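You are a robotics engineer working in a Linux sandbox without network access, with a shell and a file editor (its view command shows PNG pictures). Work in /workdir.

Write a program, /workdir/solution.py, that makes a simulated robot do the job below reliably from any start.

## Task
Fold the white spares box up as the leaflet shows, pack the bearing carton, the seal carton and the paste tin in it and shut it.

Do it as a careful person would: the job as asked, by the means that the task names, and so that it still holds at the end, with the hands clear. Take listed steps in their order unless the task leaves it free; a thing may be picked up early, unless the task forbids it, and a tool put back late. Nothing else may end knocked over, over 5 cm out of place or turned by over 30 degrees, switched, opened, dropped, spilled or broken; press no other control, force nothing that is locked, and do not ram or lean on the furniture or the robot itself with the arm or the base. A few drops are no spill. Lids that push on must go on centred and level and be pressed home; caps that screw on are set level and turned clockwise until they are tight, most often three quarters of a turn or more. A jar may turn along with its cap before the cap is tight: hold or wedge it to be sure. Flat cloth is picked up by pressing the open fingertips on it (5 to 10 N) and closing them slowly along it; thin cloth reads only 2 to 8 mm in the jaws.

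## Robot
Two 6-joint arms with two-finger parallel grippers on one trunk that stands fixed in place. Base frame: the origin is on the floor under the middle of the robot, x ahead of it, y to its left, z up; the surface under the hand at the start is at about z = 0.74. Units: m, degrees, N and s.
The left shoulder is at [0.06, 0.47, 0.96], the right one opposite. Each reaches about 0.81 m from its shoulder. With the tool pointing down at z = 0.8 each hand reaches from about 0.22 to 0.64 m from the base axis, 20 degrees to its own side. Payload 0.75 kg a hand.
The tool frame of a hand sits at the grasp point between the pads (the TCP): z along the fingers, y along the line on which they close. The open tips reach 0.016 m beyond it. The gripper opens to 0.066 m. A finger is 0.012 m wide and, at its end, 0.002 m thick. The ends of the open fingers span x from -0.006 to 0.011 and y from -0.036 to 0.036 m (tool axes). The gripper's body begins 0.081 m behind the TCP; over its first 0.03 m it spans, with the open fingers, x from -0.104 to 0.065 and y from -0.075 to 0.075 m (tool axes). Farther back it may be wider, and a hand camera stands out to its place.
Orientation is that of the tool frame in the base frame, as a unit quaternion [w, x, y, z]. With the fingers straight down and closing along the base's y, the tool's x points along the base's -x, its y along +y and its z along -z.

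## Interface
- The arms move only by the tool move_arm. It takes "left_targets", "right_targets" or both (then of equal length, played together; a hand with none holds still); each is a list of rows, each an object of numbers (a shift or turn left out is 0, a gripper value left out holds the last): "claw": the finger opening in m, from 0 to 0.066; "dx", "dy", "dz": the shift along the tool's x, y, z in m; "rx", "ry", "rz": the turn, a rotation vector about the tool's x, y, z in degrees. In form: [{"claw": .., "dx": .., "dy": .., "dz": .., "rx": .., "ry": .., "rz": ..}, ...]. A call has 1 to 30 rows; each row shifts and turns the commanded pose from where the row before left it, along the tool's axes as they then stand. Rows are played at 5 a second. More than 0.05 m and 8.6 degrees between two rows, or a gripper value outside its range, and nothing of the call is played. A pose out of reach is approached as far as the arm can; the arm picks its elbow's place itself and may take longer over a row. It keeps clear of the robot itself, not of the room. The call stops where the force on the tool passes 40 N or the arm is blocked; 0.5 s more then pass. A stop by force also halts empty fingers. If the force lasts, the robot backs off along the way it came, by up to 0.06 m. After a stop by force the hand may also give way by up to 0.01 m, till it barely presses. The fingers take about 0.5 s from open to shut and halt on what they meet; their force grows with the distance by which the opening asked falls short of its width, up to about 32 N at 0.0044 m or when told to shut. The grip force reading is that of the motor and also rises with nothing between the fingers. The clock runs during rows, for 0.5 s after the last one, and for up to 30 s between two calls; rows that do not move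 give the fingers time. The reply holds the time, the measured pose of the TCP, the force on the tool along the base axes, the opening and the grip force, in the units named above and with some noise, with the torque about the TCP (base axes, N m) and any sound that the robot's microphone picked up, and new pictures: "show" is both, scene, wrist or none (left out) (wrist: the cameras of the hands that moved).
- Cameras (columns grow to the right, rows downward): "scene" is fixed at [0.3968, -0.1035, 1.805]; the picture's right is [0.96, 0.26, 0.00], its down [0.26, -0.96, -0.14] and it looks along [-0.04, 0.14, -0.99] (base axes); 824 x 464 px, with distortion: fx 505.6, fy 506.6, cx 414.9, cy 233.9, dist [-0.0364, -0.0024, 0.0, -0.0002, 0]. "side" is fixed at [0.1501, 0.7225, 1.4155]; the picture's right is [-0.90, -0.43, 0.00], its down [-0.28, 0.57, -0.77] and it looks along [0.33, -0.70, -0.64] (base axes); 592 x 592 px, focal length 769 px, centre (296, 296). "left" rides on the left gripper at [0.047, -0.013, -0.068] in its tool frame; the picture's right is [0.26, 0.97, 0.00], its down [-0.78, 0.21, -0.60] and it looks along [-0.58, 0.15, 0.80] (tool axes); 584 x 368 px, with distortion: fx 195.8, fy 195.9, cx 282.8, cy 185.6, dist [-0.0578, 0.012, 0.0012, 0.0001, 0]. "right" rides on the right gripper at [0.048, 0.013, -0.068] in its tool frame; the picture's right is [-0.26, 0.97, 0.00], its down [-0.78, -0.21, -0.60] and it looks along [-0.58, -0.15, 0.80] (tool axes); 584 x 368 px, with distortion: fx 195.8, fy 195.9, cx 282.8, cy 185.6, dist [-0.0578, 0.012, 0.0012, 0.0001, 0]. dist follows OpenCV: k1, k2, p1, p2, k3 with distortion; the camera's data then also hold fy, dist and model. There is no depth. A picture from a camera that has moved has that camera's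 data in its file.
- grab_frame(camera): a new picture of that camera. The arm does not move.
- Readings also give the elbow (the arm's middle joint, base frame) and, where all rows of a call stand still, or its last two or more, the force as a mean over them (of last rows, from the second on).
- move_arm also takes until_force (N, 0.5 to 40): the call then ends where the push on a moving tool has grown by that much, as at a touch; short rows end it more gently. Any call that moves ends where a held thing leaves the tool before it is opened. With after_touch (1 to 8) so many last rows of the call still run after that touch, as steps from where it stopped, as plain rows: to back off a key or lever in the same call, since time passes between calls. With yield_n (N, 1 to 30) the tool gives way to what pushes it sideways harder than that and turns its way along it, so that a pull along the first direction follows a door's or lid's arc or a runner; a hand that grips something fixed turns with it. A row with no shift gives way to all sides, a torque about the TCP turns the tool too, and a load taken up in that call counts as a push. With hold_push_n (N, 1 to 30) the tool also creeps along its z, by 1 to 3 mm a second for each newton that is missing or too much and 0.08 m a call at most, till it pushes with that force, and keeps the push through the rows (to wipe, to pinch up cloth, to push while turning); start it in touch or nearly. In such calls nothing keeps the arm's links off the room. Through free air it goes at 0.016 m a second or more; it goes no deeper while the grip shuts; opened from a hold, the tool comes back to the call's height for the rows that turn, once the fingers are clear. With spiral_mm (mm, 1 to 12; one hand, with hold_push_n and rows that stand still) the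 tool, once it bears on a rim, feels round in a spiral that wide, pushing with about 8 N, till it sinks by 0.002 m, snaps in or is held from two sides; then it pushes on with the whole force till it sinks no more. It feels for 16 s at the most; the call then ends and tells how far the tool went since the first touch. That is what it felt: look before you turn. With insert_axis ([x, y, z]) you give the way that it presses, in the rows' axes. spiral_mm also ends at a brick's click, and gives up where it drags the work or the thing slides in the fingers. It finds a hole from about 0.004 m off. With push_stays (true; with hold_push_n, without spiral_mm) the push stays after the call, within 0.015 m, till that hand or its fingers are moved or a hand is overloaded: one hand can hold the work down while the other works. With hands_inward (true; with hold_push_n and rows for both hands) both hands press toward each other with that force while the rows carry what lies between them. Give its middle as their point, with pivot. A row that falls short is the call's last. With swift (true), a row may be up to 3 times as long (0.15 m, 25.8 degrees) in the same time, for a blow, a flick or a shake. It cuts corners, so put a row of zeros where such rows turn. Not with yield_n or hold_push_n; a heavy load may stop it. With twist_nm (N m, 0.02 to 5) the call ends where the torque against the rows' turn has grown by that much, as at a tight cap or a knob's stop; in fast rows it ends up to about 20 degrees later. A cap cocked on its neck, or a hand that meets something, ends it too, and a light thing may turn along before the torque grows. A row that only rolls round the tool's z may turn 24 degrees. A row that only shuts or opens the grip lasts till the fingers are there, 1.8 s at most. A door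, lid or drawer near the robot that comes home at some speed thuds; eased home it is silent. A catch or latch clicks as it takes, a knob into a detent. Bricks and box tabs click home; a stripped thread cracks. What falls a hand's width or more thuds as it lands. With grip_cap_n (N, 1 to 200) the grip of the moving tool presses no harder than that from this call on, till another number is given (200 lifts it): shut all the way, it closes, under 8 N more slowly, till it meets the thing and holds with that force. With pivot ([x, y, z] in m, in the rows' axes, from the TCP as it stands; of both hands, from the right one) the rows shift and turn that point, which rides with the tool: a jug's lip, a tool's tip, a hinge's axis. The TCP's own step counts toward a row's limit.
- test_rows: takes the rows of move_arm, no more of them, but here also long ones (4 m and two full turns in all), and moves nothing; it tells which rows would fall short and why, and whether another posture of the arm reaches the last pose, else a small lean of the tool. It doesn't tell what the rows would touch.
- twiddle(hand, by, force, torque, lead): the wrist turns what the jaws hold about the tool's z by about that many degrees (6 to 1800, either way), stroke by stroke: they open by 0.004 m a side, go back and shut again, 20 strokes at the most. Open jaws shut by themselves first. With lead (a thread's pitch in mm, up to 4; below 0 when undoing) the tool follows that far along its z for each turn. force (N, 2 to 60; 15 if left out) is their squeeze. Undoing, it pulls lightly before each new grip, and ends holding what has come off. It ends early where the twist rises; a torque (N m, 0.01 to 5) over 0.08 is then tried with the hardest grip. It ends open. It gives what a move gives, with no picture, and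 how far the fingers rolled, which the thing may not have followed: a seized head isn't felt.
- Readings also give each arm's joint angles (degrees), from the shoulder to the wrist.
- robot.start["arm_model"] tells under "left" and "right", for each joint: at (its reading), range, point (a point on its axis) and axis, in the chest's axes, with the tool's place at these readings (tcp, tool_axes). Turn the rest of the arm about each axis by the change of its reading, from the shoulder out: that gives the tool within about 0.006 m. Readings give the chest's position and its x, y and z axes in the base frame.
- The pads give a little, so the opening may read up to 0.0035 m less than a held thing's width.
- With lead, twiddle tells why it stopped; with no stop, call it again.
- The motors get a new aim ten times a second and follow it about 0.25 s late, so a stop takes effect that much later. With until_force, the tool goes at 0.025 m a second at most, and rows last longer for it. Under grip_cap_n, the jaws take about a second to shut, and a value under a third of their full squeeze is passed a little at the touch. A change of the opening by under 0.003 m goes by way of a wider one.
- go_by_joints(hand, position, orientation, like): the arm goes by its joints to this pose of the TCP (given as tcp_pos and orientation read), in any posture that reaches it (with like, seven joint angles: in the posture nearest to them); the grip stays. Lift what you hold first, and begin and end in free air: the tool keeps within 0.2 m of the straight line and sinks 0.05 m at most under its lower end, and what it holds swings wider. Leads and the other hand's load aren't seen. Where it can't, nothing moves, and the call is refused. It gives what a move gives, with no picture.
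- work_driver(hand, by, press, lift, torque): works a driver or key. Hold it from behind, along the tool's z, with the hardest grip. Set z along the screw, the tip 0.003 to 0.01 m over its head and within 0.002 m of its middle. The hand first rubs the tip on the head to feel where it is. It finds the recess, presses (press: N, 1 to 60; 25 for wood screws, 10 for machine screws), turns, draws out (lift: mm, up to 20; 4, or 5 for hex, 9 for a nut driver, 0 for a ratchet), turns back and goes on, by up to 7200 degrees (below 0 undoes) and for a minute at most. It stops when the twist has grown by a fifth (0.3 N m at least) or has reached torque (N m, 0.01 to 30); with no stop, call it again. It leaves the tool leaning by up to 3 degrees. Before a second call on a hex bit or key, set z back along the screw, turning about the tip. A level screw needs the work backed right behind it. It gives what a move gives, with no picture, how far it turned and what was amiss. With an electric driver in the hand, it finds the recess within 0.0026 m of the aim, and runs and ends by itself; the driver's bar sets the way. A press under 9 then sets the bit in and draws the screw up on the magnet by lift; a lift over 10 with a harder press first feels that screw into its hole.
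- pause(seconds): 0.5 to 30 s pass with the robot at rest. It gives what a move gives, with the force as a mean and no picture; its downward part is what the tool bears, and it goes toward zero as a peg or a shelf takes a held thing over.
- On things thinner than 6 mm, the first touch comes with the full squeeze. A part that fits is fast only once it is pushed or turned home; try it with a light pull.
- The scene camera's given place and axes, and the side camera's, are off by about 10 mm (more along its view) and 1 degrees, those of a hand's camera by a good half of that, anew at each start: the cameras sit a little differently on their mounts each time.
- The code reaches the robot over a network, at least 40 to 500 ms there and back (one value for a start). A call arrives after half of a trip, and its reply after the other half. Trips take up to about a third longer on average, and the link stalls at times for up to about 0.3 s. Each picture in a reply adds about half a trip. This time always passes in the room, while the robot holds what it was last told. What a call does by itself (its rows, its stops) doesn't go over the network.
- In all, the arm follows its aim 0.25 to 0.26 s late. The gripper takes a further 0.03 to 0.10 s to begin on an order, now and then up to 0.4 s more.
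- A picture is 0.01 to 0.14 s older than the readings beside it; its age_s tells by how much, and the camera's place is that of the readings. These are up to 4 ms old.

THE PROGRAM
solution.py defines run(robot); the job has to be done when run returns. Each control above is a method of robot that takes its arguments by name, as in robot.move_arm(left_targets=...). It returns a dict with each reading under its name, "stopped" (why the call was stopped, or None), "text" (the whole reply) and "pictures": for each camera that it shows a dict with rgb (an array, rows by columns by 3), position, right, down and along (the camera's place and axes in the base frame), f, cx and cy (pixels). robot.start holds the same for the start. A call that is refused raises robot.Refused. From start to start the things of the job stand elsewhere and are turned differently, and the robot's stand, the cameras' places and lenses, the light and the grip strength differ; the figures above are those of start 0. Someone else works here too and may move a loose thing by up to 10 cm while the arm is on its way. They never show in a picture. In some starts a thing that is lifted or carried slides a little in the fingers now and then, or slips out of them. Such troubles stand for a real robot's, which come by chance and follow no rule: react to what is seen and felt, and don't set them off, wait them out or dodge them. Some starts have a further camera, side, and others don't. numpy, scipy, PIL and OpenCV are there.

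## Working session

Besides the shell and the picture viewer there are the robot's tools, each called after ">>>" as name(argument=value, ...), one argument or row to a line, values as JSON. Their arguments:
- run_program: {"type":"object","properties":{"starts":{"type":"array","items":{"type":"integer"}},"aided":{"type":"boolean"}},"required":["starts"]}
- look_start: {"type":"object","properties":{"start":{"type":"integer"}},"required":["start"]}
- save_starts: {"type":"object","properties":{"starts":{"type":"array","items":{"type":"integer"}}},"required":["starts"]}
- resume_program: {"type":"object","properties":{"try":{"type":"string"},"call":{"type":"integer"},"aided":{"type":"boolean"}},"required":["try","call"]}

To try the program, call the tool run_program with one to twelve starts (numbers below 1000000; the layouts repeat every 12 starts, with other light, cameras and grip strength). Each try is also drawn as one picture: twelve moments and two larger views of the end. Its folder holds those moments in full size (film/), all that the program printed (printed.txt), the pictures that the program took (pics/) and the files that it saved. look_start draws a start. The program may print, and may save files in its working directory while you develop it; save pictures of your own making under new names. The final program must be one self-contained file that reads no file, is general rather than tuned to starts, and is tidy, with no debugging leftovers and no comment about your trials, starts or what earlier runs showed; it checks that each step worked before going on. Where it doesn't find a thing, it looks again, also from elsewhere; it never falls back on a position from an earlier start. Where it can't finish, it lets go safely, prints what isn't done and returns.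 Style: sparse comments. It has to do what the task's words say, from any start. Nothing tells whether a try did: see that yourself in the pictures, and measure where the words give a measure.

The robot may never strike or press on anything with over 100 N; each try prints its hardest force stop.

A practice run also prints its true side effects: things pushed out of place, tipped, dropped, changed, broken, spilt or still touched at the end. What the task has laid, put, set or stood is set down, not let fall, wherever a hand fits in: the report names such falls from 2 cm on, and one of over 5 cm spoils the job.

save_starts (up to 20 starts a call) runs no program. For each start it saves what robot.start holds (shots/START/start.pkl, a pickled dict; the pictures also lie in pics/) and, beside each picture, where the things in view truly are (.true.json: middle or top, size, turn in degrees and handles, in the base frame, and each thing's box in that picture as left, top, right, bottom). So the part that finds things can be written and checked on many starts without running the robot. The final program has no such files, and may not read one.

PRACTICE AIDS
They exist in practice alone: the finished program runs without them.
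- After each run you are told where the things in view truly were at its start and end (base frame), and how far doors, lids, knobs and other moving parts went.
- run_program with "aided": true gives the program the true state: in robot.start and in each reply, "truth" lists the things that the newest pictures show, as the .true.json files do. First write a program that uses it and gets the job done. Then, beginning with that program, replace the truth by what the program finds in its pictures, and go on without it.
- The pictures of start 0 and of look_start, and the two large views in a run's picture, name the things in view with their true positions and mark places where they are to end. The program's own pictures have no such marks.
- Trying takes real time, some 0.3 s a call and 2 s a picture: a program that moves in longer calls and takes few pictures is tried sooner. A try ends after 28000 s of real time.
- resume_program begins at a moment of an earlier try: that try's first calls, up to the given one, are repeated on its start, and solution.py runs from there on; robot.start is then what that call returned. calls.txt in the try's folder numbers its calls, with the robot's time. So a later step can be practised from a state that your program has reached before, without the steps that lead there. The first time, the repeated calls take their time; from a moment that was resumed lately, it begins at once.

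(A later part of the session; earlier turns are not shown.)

```bash
cd /workdir; cat src/c_see.py src/cc_scene.py
```

```text
# ---------------------------------------------------------------- pictures

class Picture:
    def __init__(self, data):
        self.rgb = np.asarray(data['rgb'])
        u, _, v = np.linalg.svd(np.array([data['right'], data['down'], data['along']], float).T)
        self.given = self.pose = pose(u @ v, data['position'])
        self.focal = np.array([data['f'], data.get('fy', data['f'])])
        self.centre = np.array([data['cx'], data['cy']])
        self.dist = np.array(data.get('dist', np.zeros(5)), float)
        self.soft = cv2.GaussianBlur(self.rgb.astype(np.float32), (0, 0), .7)
        self.pale = np.log(self.soft[..., 2] + 10) - .5 * np.log(self.soft[..., 0] + 10)
        value = self.soft.max(2)
        dark = (value < .33 * np.percentile(value, 95)).astype(np.uint8)
        self.dark = cv2.dilate(cv2.morphologyEx(dark, cv2.MORPH_OPEN, np.ones((7, 7))), np.ones((9, 9)))

    def place(self, camera, slack, spheres):
        """Tells where it was taken from, how surely, and what hides part of the view."""
        self.start, self.pose, self.slack = camera, camera, slack
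        for *centre, radius in spheres:
            sight = centre - camera[:3, 3]
            if sight @ camera[:3, 2] > 1.5 * radius:
                rim = np.array([heading(a) for a in range(0, 360, 30)]) @ axes(sight, camera[:3, 1])[:, :2].T
                cv2.fillConvexPoly(self.dark, np.int32(self.project(centre + 1.15 * radius * rim)), 1)
        return self

    def project(self, points, camera=None):
        T = self.pose if camera is None else camera
        c = (points - T[:3, 3]) @ T[:3, :3]
        depth = np.maximum(c[..., 2], np.hypot(c[..., 0], c[..., 1]) / 3 + 1e-6)
        x, y = c[..., 0] / depth, c[..., 1] / depth
        k1, k2, p1, p2, k3 = self.dist
        r = np.minimum(x * x + y * y, 4)
        g = 1 + r * (k1 + r * (k2 + r * k3))
        bent = [x * g + 2 * p1 * x * y + p2 * (r + 2 * x * x), y * g + p1 * (r + 2 * y * y) + 2 * p2 * x * y]
        return np.stack(bent, -1) * self.focal + self.centre

    def on_plane(self, uv, z):
        xy = cv2.undistortPoints(((uv - self.centre) / self.focal).reshape(-1, 1, 2), np.eye(3), self.dist).reshape(uv.shape)
        rays = xy @ self.pose[:3, :2].T + self.pose[:3, 2]
        return self.pose[:3, 3] + rays * (z - self.pose[2, 3]) / np.minimum(rays[..., 2:], -.01)

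    def tell_card(self, table, middle):
        """Finds, from -1 to 1, how surely each pixel shows card where the bare table would be."""
        size = self.pale.shape[::-1]
        points = self.on_plane(np.stack(np.meshgrid(*(np.arange(1.5, n, 4) for n in size)), -1), TABLE)
        wood = (table.inside(points) > .01) & (table.clear(points) > .01) & (norm(points[..., :2] - middle[:2], axis=2) < .45)
        wood = (cv2.resize(np.uint8(wood), size) > 0) & (self.dark == 0)
        blue = np.log(self.soft[..., 2] + 5) - np.log(self.soft[..., 0] + 5)
        sample = blue[wood][::7] if wood.sum() > 500 else blue.ravel()
        low, high = np.percentile(sample, [25, 97])
        for _ in range(3):
            low, high = (np.median(sample[m * sample >= m * (low + high) / 2]) for m in (-1, 1))
        self.card = np.float32(np.clip(3 * (blue - (low + high) / 2) / (high - low + 1e-3), -1, wood) * (self.dark == 0))

    def shows(self, uv, margin=4):
        return np.all((uv > margin) & (uv < np.array(self.rgb.shape[1::-1]) - 1 - margin), -1)

    def clear(self, uv):
        return self.shows(uv) & (map_coordinates(self.dark, uv.T[::-1], order=0, cval=1).T == 0)

    def across(self, points, along, camera=None):
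        uv = self.project(points, camera)
        t = unit(self.project(points + 1e-5 * along, camera) - uv + 1e-12)
        return uv, t[..., ::-1] * [1, -1]

    def steps(self, uv, n):
        """From 0 to 1, how surely the picture turns from white to brown here."""
        white, brown = (cv2.remap(self.pale, np.float32(uv + s * n), None, cv2.INTER_LINEAR) for s in (-1, 1))
        return np.clip((white - brown - .025) / .065, 0, 1)

    def edges(self, points, along, reach, camera=None, of_fingers=False, pale=False):
        """Seeks, across model edges, the step from light on the right hand to dark on the left."""
        uv, n = self.across(points, along, camera)
        index = np.flatnonzero(self.shows(uv))
        uv, n = uv[index], n[index]
        s = np.arange(-reach - 1, reach + 1.01, .5)
        line = (uv[:, None] + s[:, None] * n[:, None]).T[::-1]
        v = map_coordinates(350 * self.pale if pale else self.soft[..., 2], line, order=1, mode='nearest').T
        fall = v[:, :-2] - v[:, 2:]
        if not of_fingers:
            fall *= map_coordinates(self.dark, line, order=0, cval=1).T[:, 1:-1] == 0
        s, rows = s[1:-1], np.arange(len(index))
        k = np.argmax(fall * np.exp(-.5 * (s / reach) ** 2), 1).clip(1, len(s) - 2)
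        before, peak, after = fall[rows, k - 1], fall[rows, k], fall[rows, k + 1]
        shift = s[k] + .5 * np.clip(.5 * (before - after) / np.minimum(before - 2 * peak + after, -1e-6), -1, 1)
        good = (peak > 8) & (before > 0) & (after > 0)
        return index[good], (uv + shift[:, None] * n)[good], n[good]

    def from_above(self, xs, ys, z):
        X, Y = np.meshgrid(xs, ys)
        uv = self.project(np.stack([X, Y, np.full_like(X, z)], -1)).astype(np.float32)
        return cv2.remap(self.soft, uv[..., 0], uv[..., 1], cv2.INTER_LINEAR)


OUTLINE = [(0, 187.3), (30, 187.3), (32, 190.3), (62, 190.3), (64, 187.3), (80.5, 187.3), (83.3, 139),
           (83.3, 132.5), (86.5, 132.5), (86.5, 78.5), (89.2, 78.5), (89.2, 137), (125, 137), (135, 117),
           (135, 78.5), (137, 78.5), (137, -78.5), (135, -78.5), (135, -117), (125, -137), (89.2, -137),
           (89.2, -78.5), (86.5, -78.5), (86.5, -133), (82.7, -133), (82.7, -138.2), (94.7, -142.5),
           (106.2, -153.6), (116.8, -170), (124.6, -185.5), (124.6, -262.2), (82.7, -278.5), (82.7, -285.5),
           (77.2, -285.5), (65.4, -328), (0, -328)]
SLOT = [(29, 72.2), (65, 72.2), (65, 76.4), (29, 76.4)]
FINGER_EDGES = [((9.9, 13.1, -25), (5, 2.2, 0)), ((5, 0, 0), (-4.7, 0, 0)), ((-4.7, 0, 0), (-21.2, 4.6, -45))]


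def blank_edges():
    points, along = [], []
    for line in (OUTLINE, SLOT):
        for a, b in zip(np.array(line[:-1], float), np.array(line[1:], float)):
            length = norm(b - a)
            if length > 5.5:
                for s in np.linspace(2, length - 2, max(2, int(length / 4))) / length:
                    for m in (1, -1):
                        points.append(np.r_[(a + s * (b - a)) * [m, 1] * MM, CARD])
                        along.append(np.r_[(b - a) / length * [1, m], 0])
    return np.array(points), np.array(along)


def finger_edges(opening):
    points, along = [], []
    for m in (1, -1):
        for a, b in np.array(FINGER_EDGES) * MM:
            for s in np.linspace(.15, .85, 8):
                points.append((a + s * (b - a) + [0, opening / 2, 0]) * [1, m, 1])
                along.append(unit(b - a) * [m, 1, m])
    return np.array(points), np.array(along)


EDGE_POINTS, EDGE_ALONG = blank_edges()


def fit_camera(picture, points, along, camera, reaches, slack=(.1, .02), of_fingers=False):
    """Moves a camera till the model's edges lie on the picture's. Gives it and the matches that fit."""
    x, slack = np.zeros(6), np.repeat(slack, 3)
    for reach in reaches:
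        index, uv, n = picture.edges(points, along, reach, camera @ nudge(x), of_fingers)

        def misfit(x):
            across = ((picture.project(points[index], camera @ nudge(x)) - uv) * n).sum(1)
            return np.r_[across, x / slack * reach / 2]

        x = least_squares(misfit, x, loss='cauchy', f_scale=reach / 5, x_scale=slack, max_nfev=15).x
    good = np.abs(misfit(x)[:-6]) < 1
    return camera @ nudge(x), (points[index[good]], uv[good], n[good])


def seek_camera(picture, points, along, camera):
    """As fit_camera, from several starts, till most of the edges in view match."""
    best = (0, None)
    for x, y in sorted(product((0, -.022, .022, -.044, .044), repeat=2), key=norm)[:21]:
        for reaches in ((14, 8, 5, 3, 2), (30, 20, 12, 8, 5, 3, 2)):
            fitted, found = fit_camera(picture, points, along, pose(p=[x, y, 0]) @ camera, reaches)
            share = len(found[0]) / (picture.clear(picture.project(points, fitted)).sum() + 25)
            best = max(best, (share, found), key=lambda b: b[0])
            if share > .73:
                return best
    return best


def find_blank(picture):
    """Place (x, y, yaw) of the flat blank, sought over the whole table."""
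    cell = .004
    xs, ys = np.arange(-.2, 1.1, cell), np.arange(-.95, .8, cell)
    view = picture.from_above(xs, ys, TABLE)
    pale = np.log(view[..., 2] + 20)
    lit = cv2.erode((view.max(2) > .4 * np.percentile(view.max(2), 97)).astype(np.uint8), np.ones((5, 5)))

    def slopes(image):
        image = cv2.GaussianBlur(image, (0, 0), 1.2)
        return np.dstack([cv2.Sobel(image, cv2.CV_32F, 1, 0), cv2.Sobel(image, cv2.CV_32F, 0, 1)])

    seen = slopes(pale) * lit[..., None]
    seen /= norm(seen, axis=2, keepdims=True) + .25
    half = np.array(OUTLINE) + [0, 70]
    shape = np.r_[half, half[::-1] * [-1, 1]] * MM / cell
    best = (-1, None)
    for yaw in np.radians(np.arange(-180, 180, 2.5)):
        R = rot('z', yaw)[:2, :2]
        drawn = cv2.fillPoly(np.zeros((145, 145), np.uint8), [np.int32((shape @ R.T + 72) * 16)], 1, shift=4)
        pattern = slopes(drawn.astype(np.float32))
        match = cv2.matchTemplate(seen, pattern, cv2.TM_CCORR) / norm(pattern, axis=2).sum()
        _, score, _, (i, j) = cv2.minMaxLoc(match)
        if score > best[0]:
            best = (score, np.r_[[xs[i + 72], ys[j + 72]] + R @ [0, .07], yaw])
    return best[1]


def fit_blank(picture, place):
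    for reach in (8, 6, 4, 4):
        B = on_table(place)
        index, uv, n = picture.edges(carry(B, EDGE_POINTS), EDGE_ALONG @ B[:3, :3].T, reach)
        if len(index) < 20:
            break

        def misfit(x):
            return ((picture.project(carry(on_table(x), EDGE_POINTS[index])) - uv) * n).sum(1)

        place = least_squares(misfit, place, loss='cauchy', f_scale=reach / 4, x_scale=[.1, .1, 1]).x
    return place


def align(picture, place):
    """Moves the picture's camera till it sees the blank at this place; gives the share of the outline that matches."""
    B = on_table(place)
    picture.pose, (points, _, _) = fit_camera(picture, carry(B, EDGE_POINTS), EDGE_ALONG @ B[:3, :3].T, picture.given,
                                              (8, 6, 4, 2, 2), (.012, .012))
    return len(points) / len(EDGE_POINTS)


def fit_arm(arm, views, finger_views):
    """Joint zeros, base, tip and camera mount that explain all that the hand's camera saw."""
    spread = np.r_[np.radians([.7, .7, .7, 2, 2, 3, .5, .5, .7]), .015, .015, .006, [.001] * 3,
                   np.radians([.5] * 3), [.004] * 3]

    def misfit(x):
        errors = x * spread
        eye, parts = arm.eye(errors), [x * .6]
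        for picture, q, (points, uv, n) in views:
            across = ((picture.project(points, arm.true(q, errors) @ eye) - uv) * n).sum(1) - .2
            parts.append(across * np.sqrt(12 / len(points)))
        for picture, (points, uv, n) in finger_views:
            parts.append(((picture.project(points, eye) - uv) * n).sum(1) / np.sqrt(len(finger_views)))
        return np.concatenate(parts)

    fit = least_squares(misfit, arm.errors / spread, loss='soft_l1', max_nfev=20)
    arm.errors = fit.x * spread
    return [norm(part) / np.sqrt(12) for part in np.split(fit.fun[21:], np.cumsum([len(v[2][0]) for v in views]))[:-1]]


def learn(arm, picture, points, along, views, finger_views):
    _, fingers = fit_camera(picture, *finger_edges(arm.opening), arm.eye(), (20, 12, 8, 4, 2), (.01, .01), True)
    if len(fingers[0]) > 40:
        finger_views.append((picture, fingers))
    share, found = seek_camera(picture, points, along, arm.tip @ arm.eye())
    if share > .45:
        views.append((picture, arm.q, found))
        misfits = fit_arm(arm, views, finger_views)
        if max(misfits) > .7 and len(views) > 1:
            del views[np.argmax(misfits)]
            fit_arm(arm, views, finger_views)


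# ---------------------------------------------------------------- the table and what lies on it

CELL = .004
XS, YS = np.arange(0, 1.1, CELL), np.arange(-.95, .8, CELL)
WHITE, WOOD = np.array([220, 217, 210]), np.array([170, 145, 112])


def tint(rgb):
    level = np.log(rgb + 5)
    return level[..., :2] - level[..., 1:]


def features(rgb):
    return np.dstack([tint(rgb), .8 * np.log(rgb[..., 1] + 5)])


def disc(radius):
    return cv2.getStructuringElement(cv2.MORPH_ELLIPSE, (2 * radius + 1,) * 2)


def opened(mask):
    return cv2.morphologyEx(mask.astype(np.uint8), cv2.MORPH_OPEN, disc(2)) > 0


def patches(mask, least):
    count, labels, stats, _ = cv2.connectedComponentsWithStats(mask.astype(np.uint8))
    return [labels == k for k in range(1, count) if stats[k, cv2.CC_STAT_AREA] >= least]


def hull(mask):
    return cv2.convexHull(cv2.findNonZero(mask.astype(np.uint8)))[:, 0]


def cells(points):
    return (np.asarray(points)[..., :2] - [XS[0], YS[0]]) / CELL


def read_map(values, points):
    return map_coordinates(values, np.moveaxis(cells(points), -1, 0)[::-1], order=1, mode='nearest')


def covered(polygon):
    return cv2.fillPoly(np.zeros((len(YS), len(XS)), np.uint8), [np.int32(np.round(polygon))], 1) > 0


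def away_from(mask):
    return cv2.distanceTransform((~mask).astype(np.uint8), cv2.DIST_L2, 5) * CELL


def blank_outline(place):
    return carry(on_table(place), np.pad(mirrored(OUTLINE), ((0, 0), (0, 1))) * MM)


class Tabletop:
    """Where the table is and where it is bare, from pictures of the flat blank with the dark arms in different places."""

    def __init__(self, pictures, place):
        view = np.max([picture.from_above(XS, YS, TABLE) for picture in pictures], 0)
        colour, value = cv2.GaussianBlur(tint(view), (0, 0), 1.2), view.max(2)
        off_blank = away_from(covered(cells(blank_outline(place))))
        lit = value > .45 * np.median(value[off_blank == 0])
        levels = np.dstack([colour * [1.3, 1], .25 * cv2.GaussianBlur(np.log(value + 5), (0, 0), .7)]).astype(np.float32)
        change = norm(cv2.morphologyEx(levels, cv2.MORPH_GRADIENT, disc(1)), axis=2)
        beside = lit & (off_blank > .016) & (off_blank < .04)
        even = lit & (off_blank > .004) & (change < max(.02, 2.2 * np.percentile(change[beside], 35)))
        wood, white = np.median(colour[beside & even], 0), np.median(colour[lit & (off_blank == 0)], 0)
        parts = [p for p in patches(cv2.erode(even.astype(np.uint8), disc(2)), 50)
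                 if (p & beside).any() and norm(np.median(colour[p & beside], 0) - wood) < .07]
        touching = np.array([(p & beside).sum() for p in parts])
        core = np.any(np.array(parts)[touching > .15 * touching.max()], 0)
        bare = away_from(core) < .015
        table = covered(hull(bare | (away_from(off_blank > 0) > .06)))
        self.depth = away_from(~table) - away_from(table)
        weights = cv2.GaussianBlur(np.dstack([levels, np.ones_like(value)]) * core[..., None], (0, 0), 12)
        plain = norm(levels - weights[..., :3] / (weights[..., 3:] + 1e-9), axis=2) < .06
        self.clutter = opened(~bare & ~plain & (off_blank > .02) & (self.depth > .015))
        pale = opened(lit & ~bare & (off_blank > .02) & (norm(colour - white, axis=2) < .17))
        rims = [sheet & (away_from(bare) < .016) & (self.depth > .02) for sheet in patches(pale, 1200)]
        rim = max(rims, key=lambda r: (r & (off_blank < .25)).sum(), default=np.zeros(1))
        self.boards = [self.board(rim, place)] if rim.sum() > 40 else []
        self.bare = bare

    @staticmethod
    def board(rim, place):
        """A block for the leaflet, which leans back from the edge that it stands on."""
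        rim = np.argwhere(rim)[:, ::-1] * CELL + [XS[0], YS[0]]
        best = (0,)
        for a in np.arctan2(*place[1::-1]) + np.radians(np.arange(-45, 46)):
            depth, along = (rim @ rot('z', a)[:2, :2]).T
            foot = depth < np.percentile(depth, 3) + .012
            best = max(best, (foot.sum(), a, np.percentile(depth, 3), along[foot].min(), along[foot].max()))
        _, a, depth, low, high = best
        foot = pose(rot('z', a)) @ pose(rot('y', np.radians(25)), [depth, (low + high) / 2, TABLE])
        return foot @ pose(p=[.06, 0, .16]), np.array([.06, max(.21, .42 - (high - low) / 2), .17])

    def forget(self, item):
        self.clutter &= away_from(covered(cells(carry(on_table(item.place), item.ring())))) > .03

    def inside(self, points):
        return read_map(self.depth, points)

    def clear(self, points):
        return read_map(away_from(self.clutter) - away_from(~self.clutter), points)


class Item:
    """A thing to be packed, known by its size and its print."""

    def __init__(self, name, size, colour, is_round=False):
        self.name, self.size, self.colour, self.is_round = name, np.array(size) * MM, np.array(colour), is_round
        self.place, self.packed = None, False

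    def ring(self, scale=1.):
        if self.is_round:
            ring = [(np.cos(a) / 2, np.sin(a) / 2, 0) for a in np.linspace(0, 2 * np.pi, 20, endpoint=False)]
        else:
            ring = [(-.5, -.5, 0), (.5, -.5, 0), (.5, .5, 0), (-.5, .5, 0)]
        return np.array(ring) * self.size * scale

    def foot(self):
        return np.concatenate([self.ring([x, y, 0]) for x, y in product((0, .5, 1), repeat=2)])

    def block(self):
        return on_table(self.place) @ pose(p=(CARD * self.packed + self.size[2] / 2) * UP), self.size / 2

    def likeness(self, yaw, foot, ground):
        """How it looks from above at 1.5 mm a pixel, when its foot seems shifted by so much."""
        def strip(length, width, offset):
            return (self.ring([length, width, 0]) + [0, offset * self.size[1], 0]) @ rot('z', yaw).T

        top, drawn = strip(1, 1, 0), np.full((168, 168, 3), .75 * ground, np.float32)
        if self.is_round:
            layers = ((np.r_[top, top + foot], .6 * ground), (top, WHITE), (strip(.87, .87, 0), self.colour),
                      (strip(.6, .6, 0), .8 * self.colour + .2 * WHITE))
        else:
            layers = ((np.r_[top, top + foot], .6 * self.colour), (top, self.colour), (strip(.88, .58, -.13), .92 * WHITE),
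                      (strip(.76, .18, -.04), .6 * WHITE), (strip(.55, .12, .32), .7 * self.colour + .3 * WHITE))
        for points, colour in layers:
            cv2.fillConvexPoly(drawn, cv2.convexHull(np.int32((points[:, :2] * 2000 + 83.5) * 8)), colour.tolist(), shift=3)
        return features(cv2.GaussianBlur(cv2.resize(drawn, (56, 56), interpolation=cv2.INTER_AREA), (0, 0), 1.2))

    def match(self, picture, x, y, z, ground, yaws):
        near = np.arange(-39.5, 40) * 1.5 * MM
        seen = features(cv2.GaussianBlur(picture.from_above(x + near, y + near, z), (0, 0), .9))
        sight, found = picture.pose[:3, 3] - [x, y, z - self.size[2]], []
        for yaw in [0.] if self.is_round else yaws:
            pattern = self.likeness(yaw, sight * self.size[2] / sight[2], ground)
            own = norm(pattern - pattern[0, 0], axis=2) > .001
            scores = cv2.matchTemplate(seen, pattern, cv2.TM_CCOEFF_NORMED, mask=np.uint8(own))
            _, score, _, (u, v) = cv2.minMaxLoc(np.where(np.abs(scores) < 1, scores, 0))
            drawn, real = (f[own][:, :2] - f[own][:, :2].mean(0) for f in (pattern, seen[v:v + 56, u:u + 56]))
            vivid = (drawn * real).sum() / (drawn * drawn).sum()
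            found.append((score - max(0, .3 - vivid), (x + near[u + 28] - .00075, y + near[v + 28] - .00075, yaw)))
        return max(found)

    def sight(self, picture, table, middle, reach, on_card=False):
        """The best match within reach of a point: its score and its place."""
        z, ground = TABLE + self.size[2] + CARD * on_card, WHITE * .85 if on_card else WOOD
        xs, ys = (np.arange(c - reach - .06, c + reach + .06, CELL) for c in middle[:2])
        view = picture.from_above(xs, ys, z)
        around = cv2.medianBlur(view.astype(np.uint8), 31).astype(np.float32)
        hue = unit(tint(self.colour) - tint(ground))
        along, across = np.moveaxis((tint(view) - tint(around)) @ [[hue[0], -hue[1]], [hue[1], hue[0]]], -1, 0)
        strength = np.clip(along - np.abs(across) - .08, 0, .6) * (np.minimum(view.max(2), around.max(2)) > 30)
        strength = cv2.morphologyEx(cv2.GaussianBlur(strength, (0, 0), 4), cv2.MORPH_TOPHAT, disc(14))
        strength *= table.inside(np.stack(np.meshgrid(xs, ys), -1)) > -.02
        best = (0, (0, 0, 0))
        for _ in range(12):
            _, peak, _, (i, j) = cv2.minMaxLoc(strength[15:-15, 15:-15])
            cv2.circle(strength, (i + 15, j + 15), 11, 0, -1)
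            if peak < .015 or best[0] > .72:
                break
            found = self.match(picture, xs[i + 15], ys[j + 15], z, ground, np.radians(range(0, 360, 15)))
            if found[0] > best[0] - .15:
                x, y, yaw = found[1]
                best = max(best, self.match(picture, x, y, z, ground, yaw + np.radians(np.arange(-12, 12.1, 1.5))))
        return best[0], np.array(best[1])


def spares():
    return [Item('bearing carton', (58, 34, 19), (55, 120, 80)), Item('seal carton', (56, 46, 18), (220, 125, 55)),
            Item('paste tin', (44, 44, 19), (55, 90, 140), True)]
```

```bash
cd /workdir; cat src/h_pack.py src/j_job.py
```

```text
# ---------------------------------------------------------------- the spares

BERTHS = np.array([(0, -36, 0), (-35, 19, 0), (37, 21, 0)]) * MM
TRAY_AND_LID = np.array([(-90, -370, 0), (90, -370, 0), (90, 100, 0), (-90, 100, 0)]) * MM


class Packer(Closer):
    def in_box(self, place):
        x, y, _ = carry(inv(on_table(self.place)), np.r_[place[:2], TABLE]) / MM
        return abs(x) < 75 and -70 < y < 65

    def stretch(self, place):
        return min(norm(place[:2] - shoulder(arm.hand)[:2]) for arm in self.arms if arm.ready)

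    def spot(self, item, picture, middle, reach):
        score, place = item.sight(picture, self.table, middle, reach, on_card=False)
        if cv2.pointPolygonTest(np.float32(blank_outline(self.place)[:, :2]), tuple(map(float, middle[:2])), True) > -reach:
            other, there = item.sight(picture, self.table, middle, reach, on_card=True)
            if other > score:
                score, place = other, there
        self.trace('see', None, item.name, score, place)
        seen = score > (.62 if reach > .04 else .5)
        if seen:
            item.place, item.packed = place, self.in_box(place)
        return seen

    def find(self, item):
        """Looks for a spare where it was last seen, then all over the table."""
        def close_look(place, reach):
            try:
                return self.spot(item, self.view(np.r_[place[:2], TABLE + .02], far=.17 + reach), place, reach)
            except OutOfReach:
                return False

        if item.place is not None and close_look(item.place, .11):
            return
        self.withdraw()
        if self.spot(item, self.scene(), self.place, .6) and close_look(item.place, .05):
            return
        for y in (0, .3, .15, -.2, -.45):
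            for x in (-.08, .12):
                if close_look(carry(on_table(self.place), [x, y, 0]), .13) and close_look(item.place, .04):
                    return
        item.place = None
        raise Failed(f'the {item.name} is nowhere to be seen')

    def ways_to_take(self, item, goals, level, **angles):
        """The best grasp together with the best of the goals (x, y, yaw, cost)."""
        def grasps(lean):
            for more, roll, play in product(range(0, 360, 20 if item.is_round else 180), (0, 180), (.022, .012)):
                R = aim(np.degrees(item.place[2]) + more, lean, roll)
                tip = np.r_[item.place[:2] + .007 * R[:2, 2], TABLE + CARD * item.packed + .0035 + .005 * heading(lean)[1]]
                yield Plan(.3 * lean - 900 * play, [Step(pose(R, tip), min(WIDE, item.size[1] + play))])

        found, card, self.wanted = [], self.card(**angles), item
        walls = [s for s in card if s[0][2, 3] > TABLE + CARD]
        for arm in self.arms:
            plans = []
            for lean in range(0, 49, 8) if arm.ready else ():
                for grasp, (*goal, cost) in product(self.rank(arm, list(grasps(lean)), card, walls)[:4], goals):
                    T = pose(p=level * UP) @ on_table(goal) @ inv(on_table(item.place)) @ grasp.steps[0].pose
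                    plans.append(Plan(grasp.cost + cost + abs(wrap(goal[2] - item.place[2])), [Step(T, item.size[1] + .011)],
                                      (grasp.steps[0], np.array(goal))))
            found += self.rank(arm, plans, card, walls)[:1]
        self.wanted = None
        if not found:
            raise OutOfReach(f'no arm can take the {item.name} there')
        plan = min(found, key=lambda p: p.cost)
        return plan.arm, plan.detail[0], plan.steps[0], plan.detail[1]

    def ferry(self, arm, item, end):
        """Carries a spare across, round what is tall and no higher than it has to."""
        start, blocks = arm.step, self.room() + self.card()
        foot = carry(inv(start.pose) @ on_table(item.place), item.foot())
        a, b, chord = arm.joints(start.pose), arm.joints(end.pose), (end.pose - start.pose)[:3, 3]
        heights, ways = np.arange(.01, .25, .01), []
        for bulge in (0, .07, -.07, .14, -.14, .21, -.21):
            shares = np.linspace(0, 1, int(max((norm(chord) + 2 * abs(bulge)) / .008, np.abs(b - a).max() / .08)) + 2)
            aside = bulge * unit(np.cross(chord, UP))
            way = np.array([pose(arm.true(a + s * (b - a))[:3, :3], start.pose[:3, 3] + s * chord + np.sin(np.pi * s) * aside)
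                            for s in shares])
            spheres = balls(arm, way, np.full(len(way), item.size[1]))[1]
            feet = np.array([carry(T, foot) for T in way])
            tight = np.array([np.minimum((distance(spheres + h * UP, blocks) - RADII).min(1) + .012,
                                         distance(feet + h * UP, blocks).min(1)) < .014 for h in heights])
            lifts = maximum_filter1d(np.maximum((tight.T * heights).max(1) + .01, .02), 7)
            steps = [Step(T, 0.).raised(lift) for T, lift in zip(way, lifts)]
            beyond = sum(not arm.reaches(step.pose) for step in steps) + (self.table.inside(way[:, :3, 3]) < .02).sum()
            ways.append((lifts.max() + lifts.mean() + .15 * abs(bulge) + .02 * beyond, steps))
        self.move(arm, min(ways, key=lambda w: w[0])[1], pace=.009)

    def take(self, item, goals, level=0.):
        self.find(item)
        arm, grasp, end, goal = self.ways_to_take(item, goals, level)
        self.wanted = item
        self.trace(item.name, arm, item.place * [1000, 1000, 57.3], goal * [1000, 1000, 57.3], np.degrees(np.arccos(-grasp.pose[2, 2])))
        self.park(self.other(arm))
        self.travel(arm, grasp.raised(.035))
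        was = item.place
        if not self.spot(item, self.glance(arm), was, .03) or norm((item.place - was)[:2]) > .008 or (
                not item.is_round and abs(np.sin(item.place[2] - was[2])) > .15):
            raise Stopped(f'the {item.name} is not where it was')
        grasp = grasp.shifted(np.r_[(item.place - was)[:2], 0])
        self.track(arm, [grasp])
        self.grip(arm, 0., grip_cap_n=200)
        self.trace(item.name, arm)
        if abs(arm.opening - item.size[1] + .001) > .005:
            raise Stopped(f'the {item.name} is not in the fingers')
        self.carrying = arm
        try:
            self.ferry(arm, item, end)
            if arm.opening < item.size[1] - .008:
                raise Stopped(f'the {item.name} slipped out')
            self.track(arm, [end.opened(0.).raised(-.001)], pace=.005)
        except Stopped:
            item.place = np.r_[arm.tip[:2, 3], 0]
            raise
        self.trace(item.name, arm)
        self.carrying, self.wanted, item.place = None, None, goal
        self.grip(arm, end.claw)
        self.move(arm, [end.raised(.08)], pace=.008)

    def put_aside(self, item, used, box, handy):
        """Sets a spare down off the used part of the table; if it can, this near to a shoulder and not behind the box's lid."""
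        def reach(arm):
            way, lid = (spots - shoulder(arm.hand))[:, :2], (carry(on_table(box), [0, -.14, 0]) - shoulder(arm.hand))[:2]
            return norm(way, axis=1) + .15 * (norm(way * np.minimum(1, dot(way, lid) / dot(way, way)) - lid, axis=1) < .13)

        spots = np.array([(x, y, TABLE + .01) for x, y in product(XS[::4], YS[::4]) if x > .25 and self.stretch((x, y)) < .69])
        others = [i.block() for i in self.items if i is not item and i.place is not None]
        room = np.min([read_map(away_from(used), spots) - .045, self.table.inside(spots) - .04,
                       self.table.clear(spots) - .04, distance(spots, others + self.table.boards) - .045], 0)
        cost = (30 * norm(spots[:, :2] - item.place[:2], axis=1) + 600 * np.maximum(0, .025 - room) + 500 * np.maximum(0, np.abs(spots[:, 1]) - .64)
                + 200 * np.maximum(0, np.min([reach(arm) for arm in self.arms if arm.ready], 0) - handy))
        best = [k for k in np.argsort(cost) if room[k] > 0][:80]
        self.take(item, [(*spots[k, :2], item.place[2] + yaw, cost[k]) for k in best for yaw in np.radians(range(0, 360, 30))])
        self.find(item)

    def fetch(self, item):
        self.put_aside(item, covered(cells(carry(on_table(self.place), TRAY_AND_LID))), self.place, .45)

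    def berths(self, item):
        others = [i.block() for i in self.items if i is not item and i.packed]
        goals = [(x + u, y + v, self.place[2] + np.radians(yaw), np.hypot(u, v) / MM + 25 * k)
                 for k, (x, y, _) in enumerate(carry(on_table(self.place), BERTHS)) for u, v in product((-.005, 0, .005), repeat=2)
                 for yaw in range(0, 360, 30 if item.is_round else 90)]
        return [goal for goal in goals if distance(carry(on_table(goal), item.foot()) + .01 * UP, others).min() > .004]

    def handy(self, item):
        """Whether a spare can be packed once the lid stands up."""
        try:
            return item.place is not None and self.stretch(item.place) < .66 and all(
                self.ways_to_take(item, self.berths(item), CARD, back=back, lid=38) for back in (28, 48))
        except OutOfReach:
            return False

    def pack(self, item):
        try:
            self.take(item, self.berths(item), CARD)
        except OutOfReach:
            return self.fetch(item)
        self.find(item)


# ---------------------------------------------------------------- the job

# For each step: where the box lies best for the arms (x, y, yaw) and how far from there will do,
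# between the arms or, where the table doesn't reach there, before the right one.
BENCHES = ({'sides': ((.405, -.035, 3), (.035, .05, 16)), 'ears': ((.382, -.025, 3), (.016, .022, 9)),
            'front': ((.405, -.025, 3), (.022, .022, 8)), 'wing+': ((.42, -.035, 2), (.045, .05, 12)),
            'wing-': ((.425, -.03, 8), (.03, .05, 7)), 'lid': ((.415, -.02, 1), (.025, .035, 7))},
           {'sides': ((.38, -.16, -26), (.025, .025, 8)), 'ears': ((.375, -.175, -26), (.016, .016, 6)),
            'front': ((.376, -.16, -29), (.018, .022, 5)), 'wing+': ((.41, -.14, -15), (.045, .05, 14)),
            'wing-': ((.425, -.13, -10), (.03, .04, 7)), 'lid': ((.42, -.125, -11), (.022, .025, 5))})
RADIANS = np.array([1, 1, np.pi / 180])
FINGER_ROOM = {'sides': list(product((-150, 150), range(-60, 61, 30))), 'ears': [(0, 0)], 'front': [(x, 215) for x in range(-50, 51, 25)],
               'wing+': [(140, -230), (140, -200)], 'wing-': [(-140, -230), (-140, -200)], 'lid': [(0, -345), (0, -375)]}
MUST_BEAR = [(-70, -60), (-70, 40), (70, 60), (0, 145), (-70, -260)]
VIEWS = {'left': [(0, 120, 130, 10, 0, -50), (90, 110, 50, 15, 40, 0), (-70, 110, 60, 20, -50, -90), (-60, -60, 50, 40, 0, -130),
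                  (80, -60, 50, 40, 0, 30), (60, 60, 70, 30, -30, 100), (-30, 150, 40, 5, 0, 40)],
         'right': [(0, -150, 130, 10, 0, -50), (90, -260, 50, 15, 40, 0), (-70, -250, 60, 20, -50, -90), (-60, 60, 50, 40, 0, -130),
                   (80, 60, 50, 40, 0, 30), (80, -110, 60, 25, -40, 100), (-60, -110, 40, 5, 0, 40)]}


def flat(points):
    return np.pad(points, ((0, 0), (0, 1))) * MM


class Job(Packer):
    def __init__(self, robot):
        super().__init__(robot)
        self.items, self.wanted, self.angles = spares(), None, {}
        self.firm, self.presses_since_rolling = False, 0

    def look_around(self):
        """The scene camera's pictures, first with both arms out of the way, and a picture from each hand."""
        for arm in self.arms:
            self.jump(arm, withdrawn(arm.hand))
            arm.at_rest = True
        scenes, others = [], []
        for arm in self.arms:
            self.jump(arm, lookout(arm.hand))
            scenes.append(self.look('scene'))
            others.append(self.look(arm.hand))
            self.jump(arm, withdrawn(arm.hand))
        return [self.look('scene')] + scenes, others

    def sight_blank(self):
        for _ in range(2):
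            scenes, others = self.look_around()
            for picture in scenes + others:
                self.place = fit_blank(scenes[0], fit_blank(picture, find_blank(picture)))
                if align(scenes[0], self.place) > .4:
                    self.scene_pose = scenes[0].pose
                    return scenes
        raise Failed('the flat box is nowhere to be seen')

    def survey(self):
        self.take_stock(self.sight_blank())
        for arm in self.arms:
            if norm(self.place[:2] - shoulder(arm.hand)[:2]) < .72:
                self.calibrate(arm)
        self.anchor()
        self.take_stock(self.look_around()[0])
        for item in self.items:
            if item.place is None:
                self.find(item)
                self.table.forget(item)
        self.benches = min(BENCHES, key=lambda benches: norm(benches['sides'][0][:2] - self.place[:2]))

    def take_stock(self, scenes):
        for picture in scenes:
            picture.pose = self.scene_pose
        self.table = Tabletop(scenes, self.place)
        for item in self.items:
            if any(self.spot(item, picture, self.place, .6) for picture in scenes):
                self.table.forget(item)

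    def anchor(self):
        """Shifts the frame that the scene camera set so that it agrees with the arms."""
        bases = [arm.errors[9:11] for arm in self.arms if arm.ready]
        shift = np.mean(bases, 0)
        for xy in bases + [self.place[:2], self.scene_pose[:2, 3]]:
            xy -= shift

    def calibrate(self, arm):
        for _ in range(3):
            views = self.study(arm)
            self.park(arm)
            place, share = find_box(self.scene(), self.place, self.angles)
            self.trace('cal', None, '%s %d' % (arm.hand[0], views), share, place - self.place)
            if share > .5 and not near(place, self.place, .007):
                self.place, _ = measure([self.scene()], place, self.angles, 'floor')
            elif views >= 4:
                arm.ready = True
                return
            arm.errors = np.zeros(21)
            arm.step = Step(arm.tip, WIDE)
        raise Failed(f'the {arm.hand} hand cannot see the blank well enough')

    def study(self, arm):
        """Learns from views of the blank where the fingertips and the hand's camera truly are."""
        B, s = on_table(self.place), SIDE[arm.hand]
        lying = np.all([m * EDGE_POINTS[:, 0] < .087 for m, name in zip((-1, 1), SIDES) if self.rest(name) > 2]
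                      + [EDGE_POINTS[:, 2] > 0], 0) | (EDGE_POINTS[:, 1] < -.138)
        points, along = carry(B, EDGE_POINTS[lying]), EDGE_ALONG[lying] @ B[:3, :3].T
        card = [(T, half + .02) for T, half in self.card()]
        views, finger_views = [], []
        for x, y, z, lean, skew, roll in VIEWS[arm.hand]:
            plans = []
            for more, inward, up, over in product(range(lean, 51, 5), (1, .6, .2), (0, 25, 50), (0, 100, 200)):
                p = carry(B, np.array([x * inward, y - s * over, z + up]) * MM)
                step = Step(pose(aim(bearing(arm, p) + s * skew, more, s * (roll + skew)), p), WIDE)
                plans.append(Plan(more - 30 * inward + up + over, [step]))
            for plan in self.rank(arm, plans, card, card)[:1]:
                self.travel(arm, plan.steps[0])
                self.move(arm, plan.steps * 2)
                picture = self.look(arm.hand)
                if arm.mount is None:
                    arm.mount = inv(forward(arm.hand, arm.q) @ TIP) @ picture.given
                learn(arm, picture, points, along, views, finger_views)
        return len(views)

    def rim(self):
        frames = folded((0, 0, 0), self.angles)
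        outlines = [carry(frames[name], flat(outline)) for name, (*_, outline) in PANELS.items()]
        return np.concatenate([np.linspace(o, np.roll(o, 1, 0), 4, endpoint=False).reshape(-1, 3) for o in outlines]) * [1, 1, 0]

    def in_the_way(self, points):
        """For each spare, whether it is too near to any of the points (second last axis)."""
        return np.array([distance(points + .005 * UP, [item.block()]).min(-1) < .014 if item.place is not None and not item.packed
                         else np.zeros(points.shape[:-2], bool) for item in self.items])

    def best_place(self, bench, act=None):
        """Near the bench, with the box well on the table and clear of all that stands there."""
        (x, y, yaw), slack = self.benches[bench]
        offsets = np.array(list(product(np.arange(-.06, .061, .01), np.arange(-.06, .061, .01), range(-15, 16, 3))))
        places = (offsets + [x, y, yaw]) * RADIANS
        frames = np.array([on_table(p) for p in places])

        def spread(points):
            return points @ np.swapaxes(frames[:, :3, :3], 1, 2) + frames[:, None, :3, 3]

        around = spread(np.r_[self.rim(), flat(FINGER_ROOM[bench])])
        cost = (((offsets / slack) ** 2).sum(1) + .4 * self.in_the_way(around).sum(0)
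                + (np.maximum(0, .012 - self.table.inside(spread(flat(MUST_BEAR))).min(1)) / .008) ** 2
                + (np.maximum(0, .012 - self.table.clear(around).min(1)) / .005) ** 2)
        tried = []
        for k in np.argsort(cost):
            if len(tried) < 60 and all(norm((offsets[k] - other) / [.018, .018, 5]) > 1 for other in tried):
                if act is None or all(self.feasible(act, places[k] + [u, v, 0]) for u, v in product((-.005, .005), repeat=2)):
                    return places[k]
                tried.append(offsets[k])
        raise Failed('there is no place where the arms can get at the box')

    def feasible(self, act, place):
        was, self.place, self.rehearsing = self.place, place, True
        try:
            act()
        except (Rehearsed, OutOfReach) as outcome:
            return isinstance(outcome, Rehearsed)
        finally:
            self.place, self.rehearsing = was, False

    def clear_away(self, item, way):
        used = np.any([covered(cells(blank_outline(p))) for p in way], 0)
        for bench, (place, _) in self.benches.items():
            place = place * RADIANS
            used |= covered(cells(blank_outline(place)))
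            for u, v in np.int32(cells(carry(on_table(place), flat(FINGER_ROOM[bench])))):
                used[v, u] = True
        self.put_aside(item, used, self.benches['lid'][0] * RADIANS, .54)

    def achieve(self, what, done, act, part='floor', bench=None, tries=4):
        """Acts and looks, again and again, till a step is done."""
        why, awkward = '', None
        for _ in range(tries):
            if done():
                return
            if bench:
                self.bring(bench, awkward)
            try:
                act()
            except OutOfReach as trouble:
                why, awkward = f' ({trouble})', act
                self.trace('see', None, 'TROUBLE ' + what + why, 0)
            except Stopped as trouble:
                why = f' ({trouble})'
                self.trace('see', None, 'TROUBLE ' + what + why, 0)
                self.back_off()
            self.check(part)
        if not done():
            raise Failed(what + why)

    def check(self, part):
        for _ in range(2):
            try:
                return self.locate(part)
            except Stopped:
                self.back_off()
        self.locate(part)

    def bring(self, bench, act=None):
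        """Slides the box to its bench, or near there to where an awkward step can be done, and clears the way first."""
        place, within = self.best_place(bench, act), (.006, .006, 2) if act else self.benches[bench][1]

        def there():
            return norm((self.place - place) / RADIANS / within, np.inf) < 1 or (act and self.feasible(act, self.place))

        way = np.linspace(self.place, self.place if there() else place, 16)
        points = np.concatenate([carry(on_table(p), self.rim()) for p in way[2:]] + [carry(on_table(way[-1]), flat(FINGER_ROOM[bench]))])
        for k, item in enumerate(self.items):
            self.achieve(f'the {item.name} is in the way', lambda: not self.in_the_way(points)[k], lambda: self.clear_away(item, way))
        if not there():
            name = max(SIDES, key=self.rest) if max(map(self.rest, SIDES)) > 8 else SIDES[int(self.place[0] < .38)]
            self.achieve('no side is up', lambda: self.rest(name) > 52 or self.feasible(lambda: self.slide(place), self.place),
                         lambda: self.raise_side(name), name, tries=10)
            self.achieve('the box is not within reach', there, lambda: self.slide(place), name)

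    def raise_side(self, name):
        (self.stroke if self.rest(name) > 11 and self.feasible(lambda: self.stroke(name), self.place) else self.pinch)(name)

    def fold_sides(self):
        self.bring('sides')
        if not all(arm.ready for arm in self.arms):
            for arm in self.arms:
                self.calibrate(arm)
        for name in SIDES[::-1]:
            self.achieve('a side is flat', lambda: self.rest(name) > 11, lambda: self.pinch(name), name, 'sides', 8)
            self.achieve('a side is not up', lambda: self.rest(name) > 82, lambda: self.stroke(name), name, 'sides', 6)

    def fold_ears(self):
        for name in ('front ear+', 'front ear-', 'back ear+', 'back ear-'):
            self.check(name)
            self.achieve('an ear is not in', lambda: self.rest(name) > (80 if 'front' in name else 87), lambda: self.fold_ear(name),
                         name, 'ears', 7)

    def fold_front(self):
        self.achieve('the inner wall is flat', lambda: self.rest('inner') > 3.5, lambda: self.pinch('inner'), 'inner', 'ears', 5)
        self.achieve('the front wall is not locked', lambda: self.rest('front') > 84 and self.clicks + self.presses_since_rolling > 1,
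                     self.lock_front, 'front', 'front', 7)

    def fold_lid(self):
        for name in ('wing+', 'wing-'):
            self.achieve('a lid wing is not up', lambda: self.rest(name) > 91, lambda: self.pinch(name), name, name, 14)
        self.achieve('the lid flap is not up', lambda: self.rest('tuck') > 55, lambda: self.pinch('tuck', 124), 'tuck', 'lid', 10)
        self.bring('lid')
        for item in self.items:
            self.achieve(f'the {item.name} is out of reach', lambda: self.handy(item), lambda: self.fetch(item))
        self.achieve('the lid is flat', lambda: self.lid_slope() > 10, self.lift_lid, 'lid', 'lid')
        self.achieve('the back wall is flat', lambda: self.lid_slope() > 60, self.raise_back, 'lid', 'lid')
        self.check('front')
        self.fold_front()

    def pack_all(self):
        for item in self.items[::-1]:
            self.achieve(f'the {item.name} is not packed', lambda: item.packed, lambda: self.pack(item), bench='lid', tries=6)

    def close(self):
        self.achieve('the lid is not shut', lambda: self.rest('back') > 76 and self.lid_slope() > 174, self.shut, 'lid', 'lid')


def run(robot):
    job = Job(robot)
    steps = {'finding the things': job.survey, 'folding the sides up': job.fold_sides, 'turning the ears in': job.fold_ears,
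             'locking the front wall': job.fold_front, 'folding the lid': job.fold_lid, 'packing the spares': job.pack_all,
             'shutting the box': job.close}
    for k, step in enumerate(steps.values()):
        try:
            step()
        except (Failed, robot.Refused, ValueError, cv2.error) as trouble:
            job.leave()
            print(f'Not done: {", ".join(list(steps)[k:])}. Reason: {trouble}.')
            return
```

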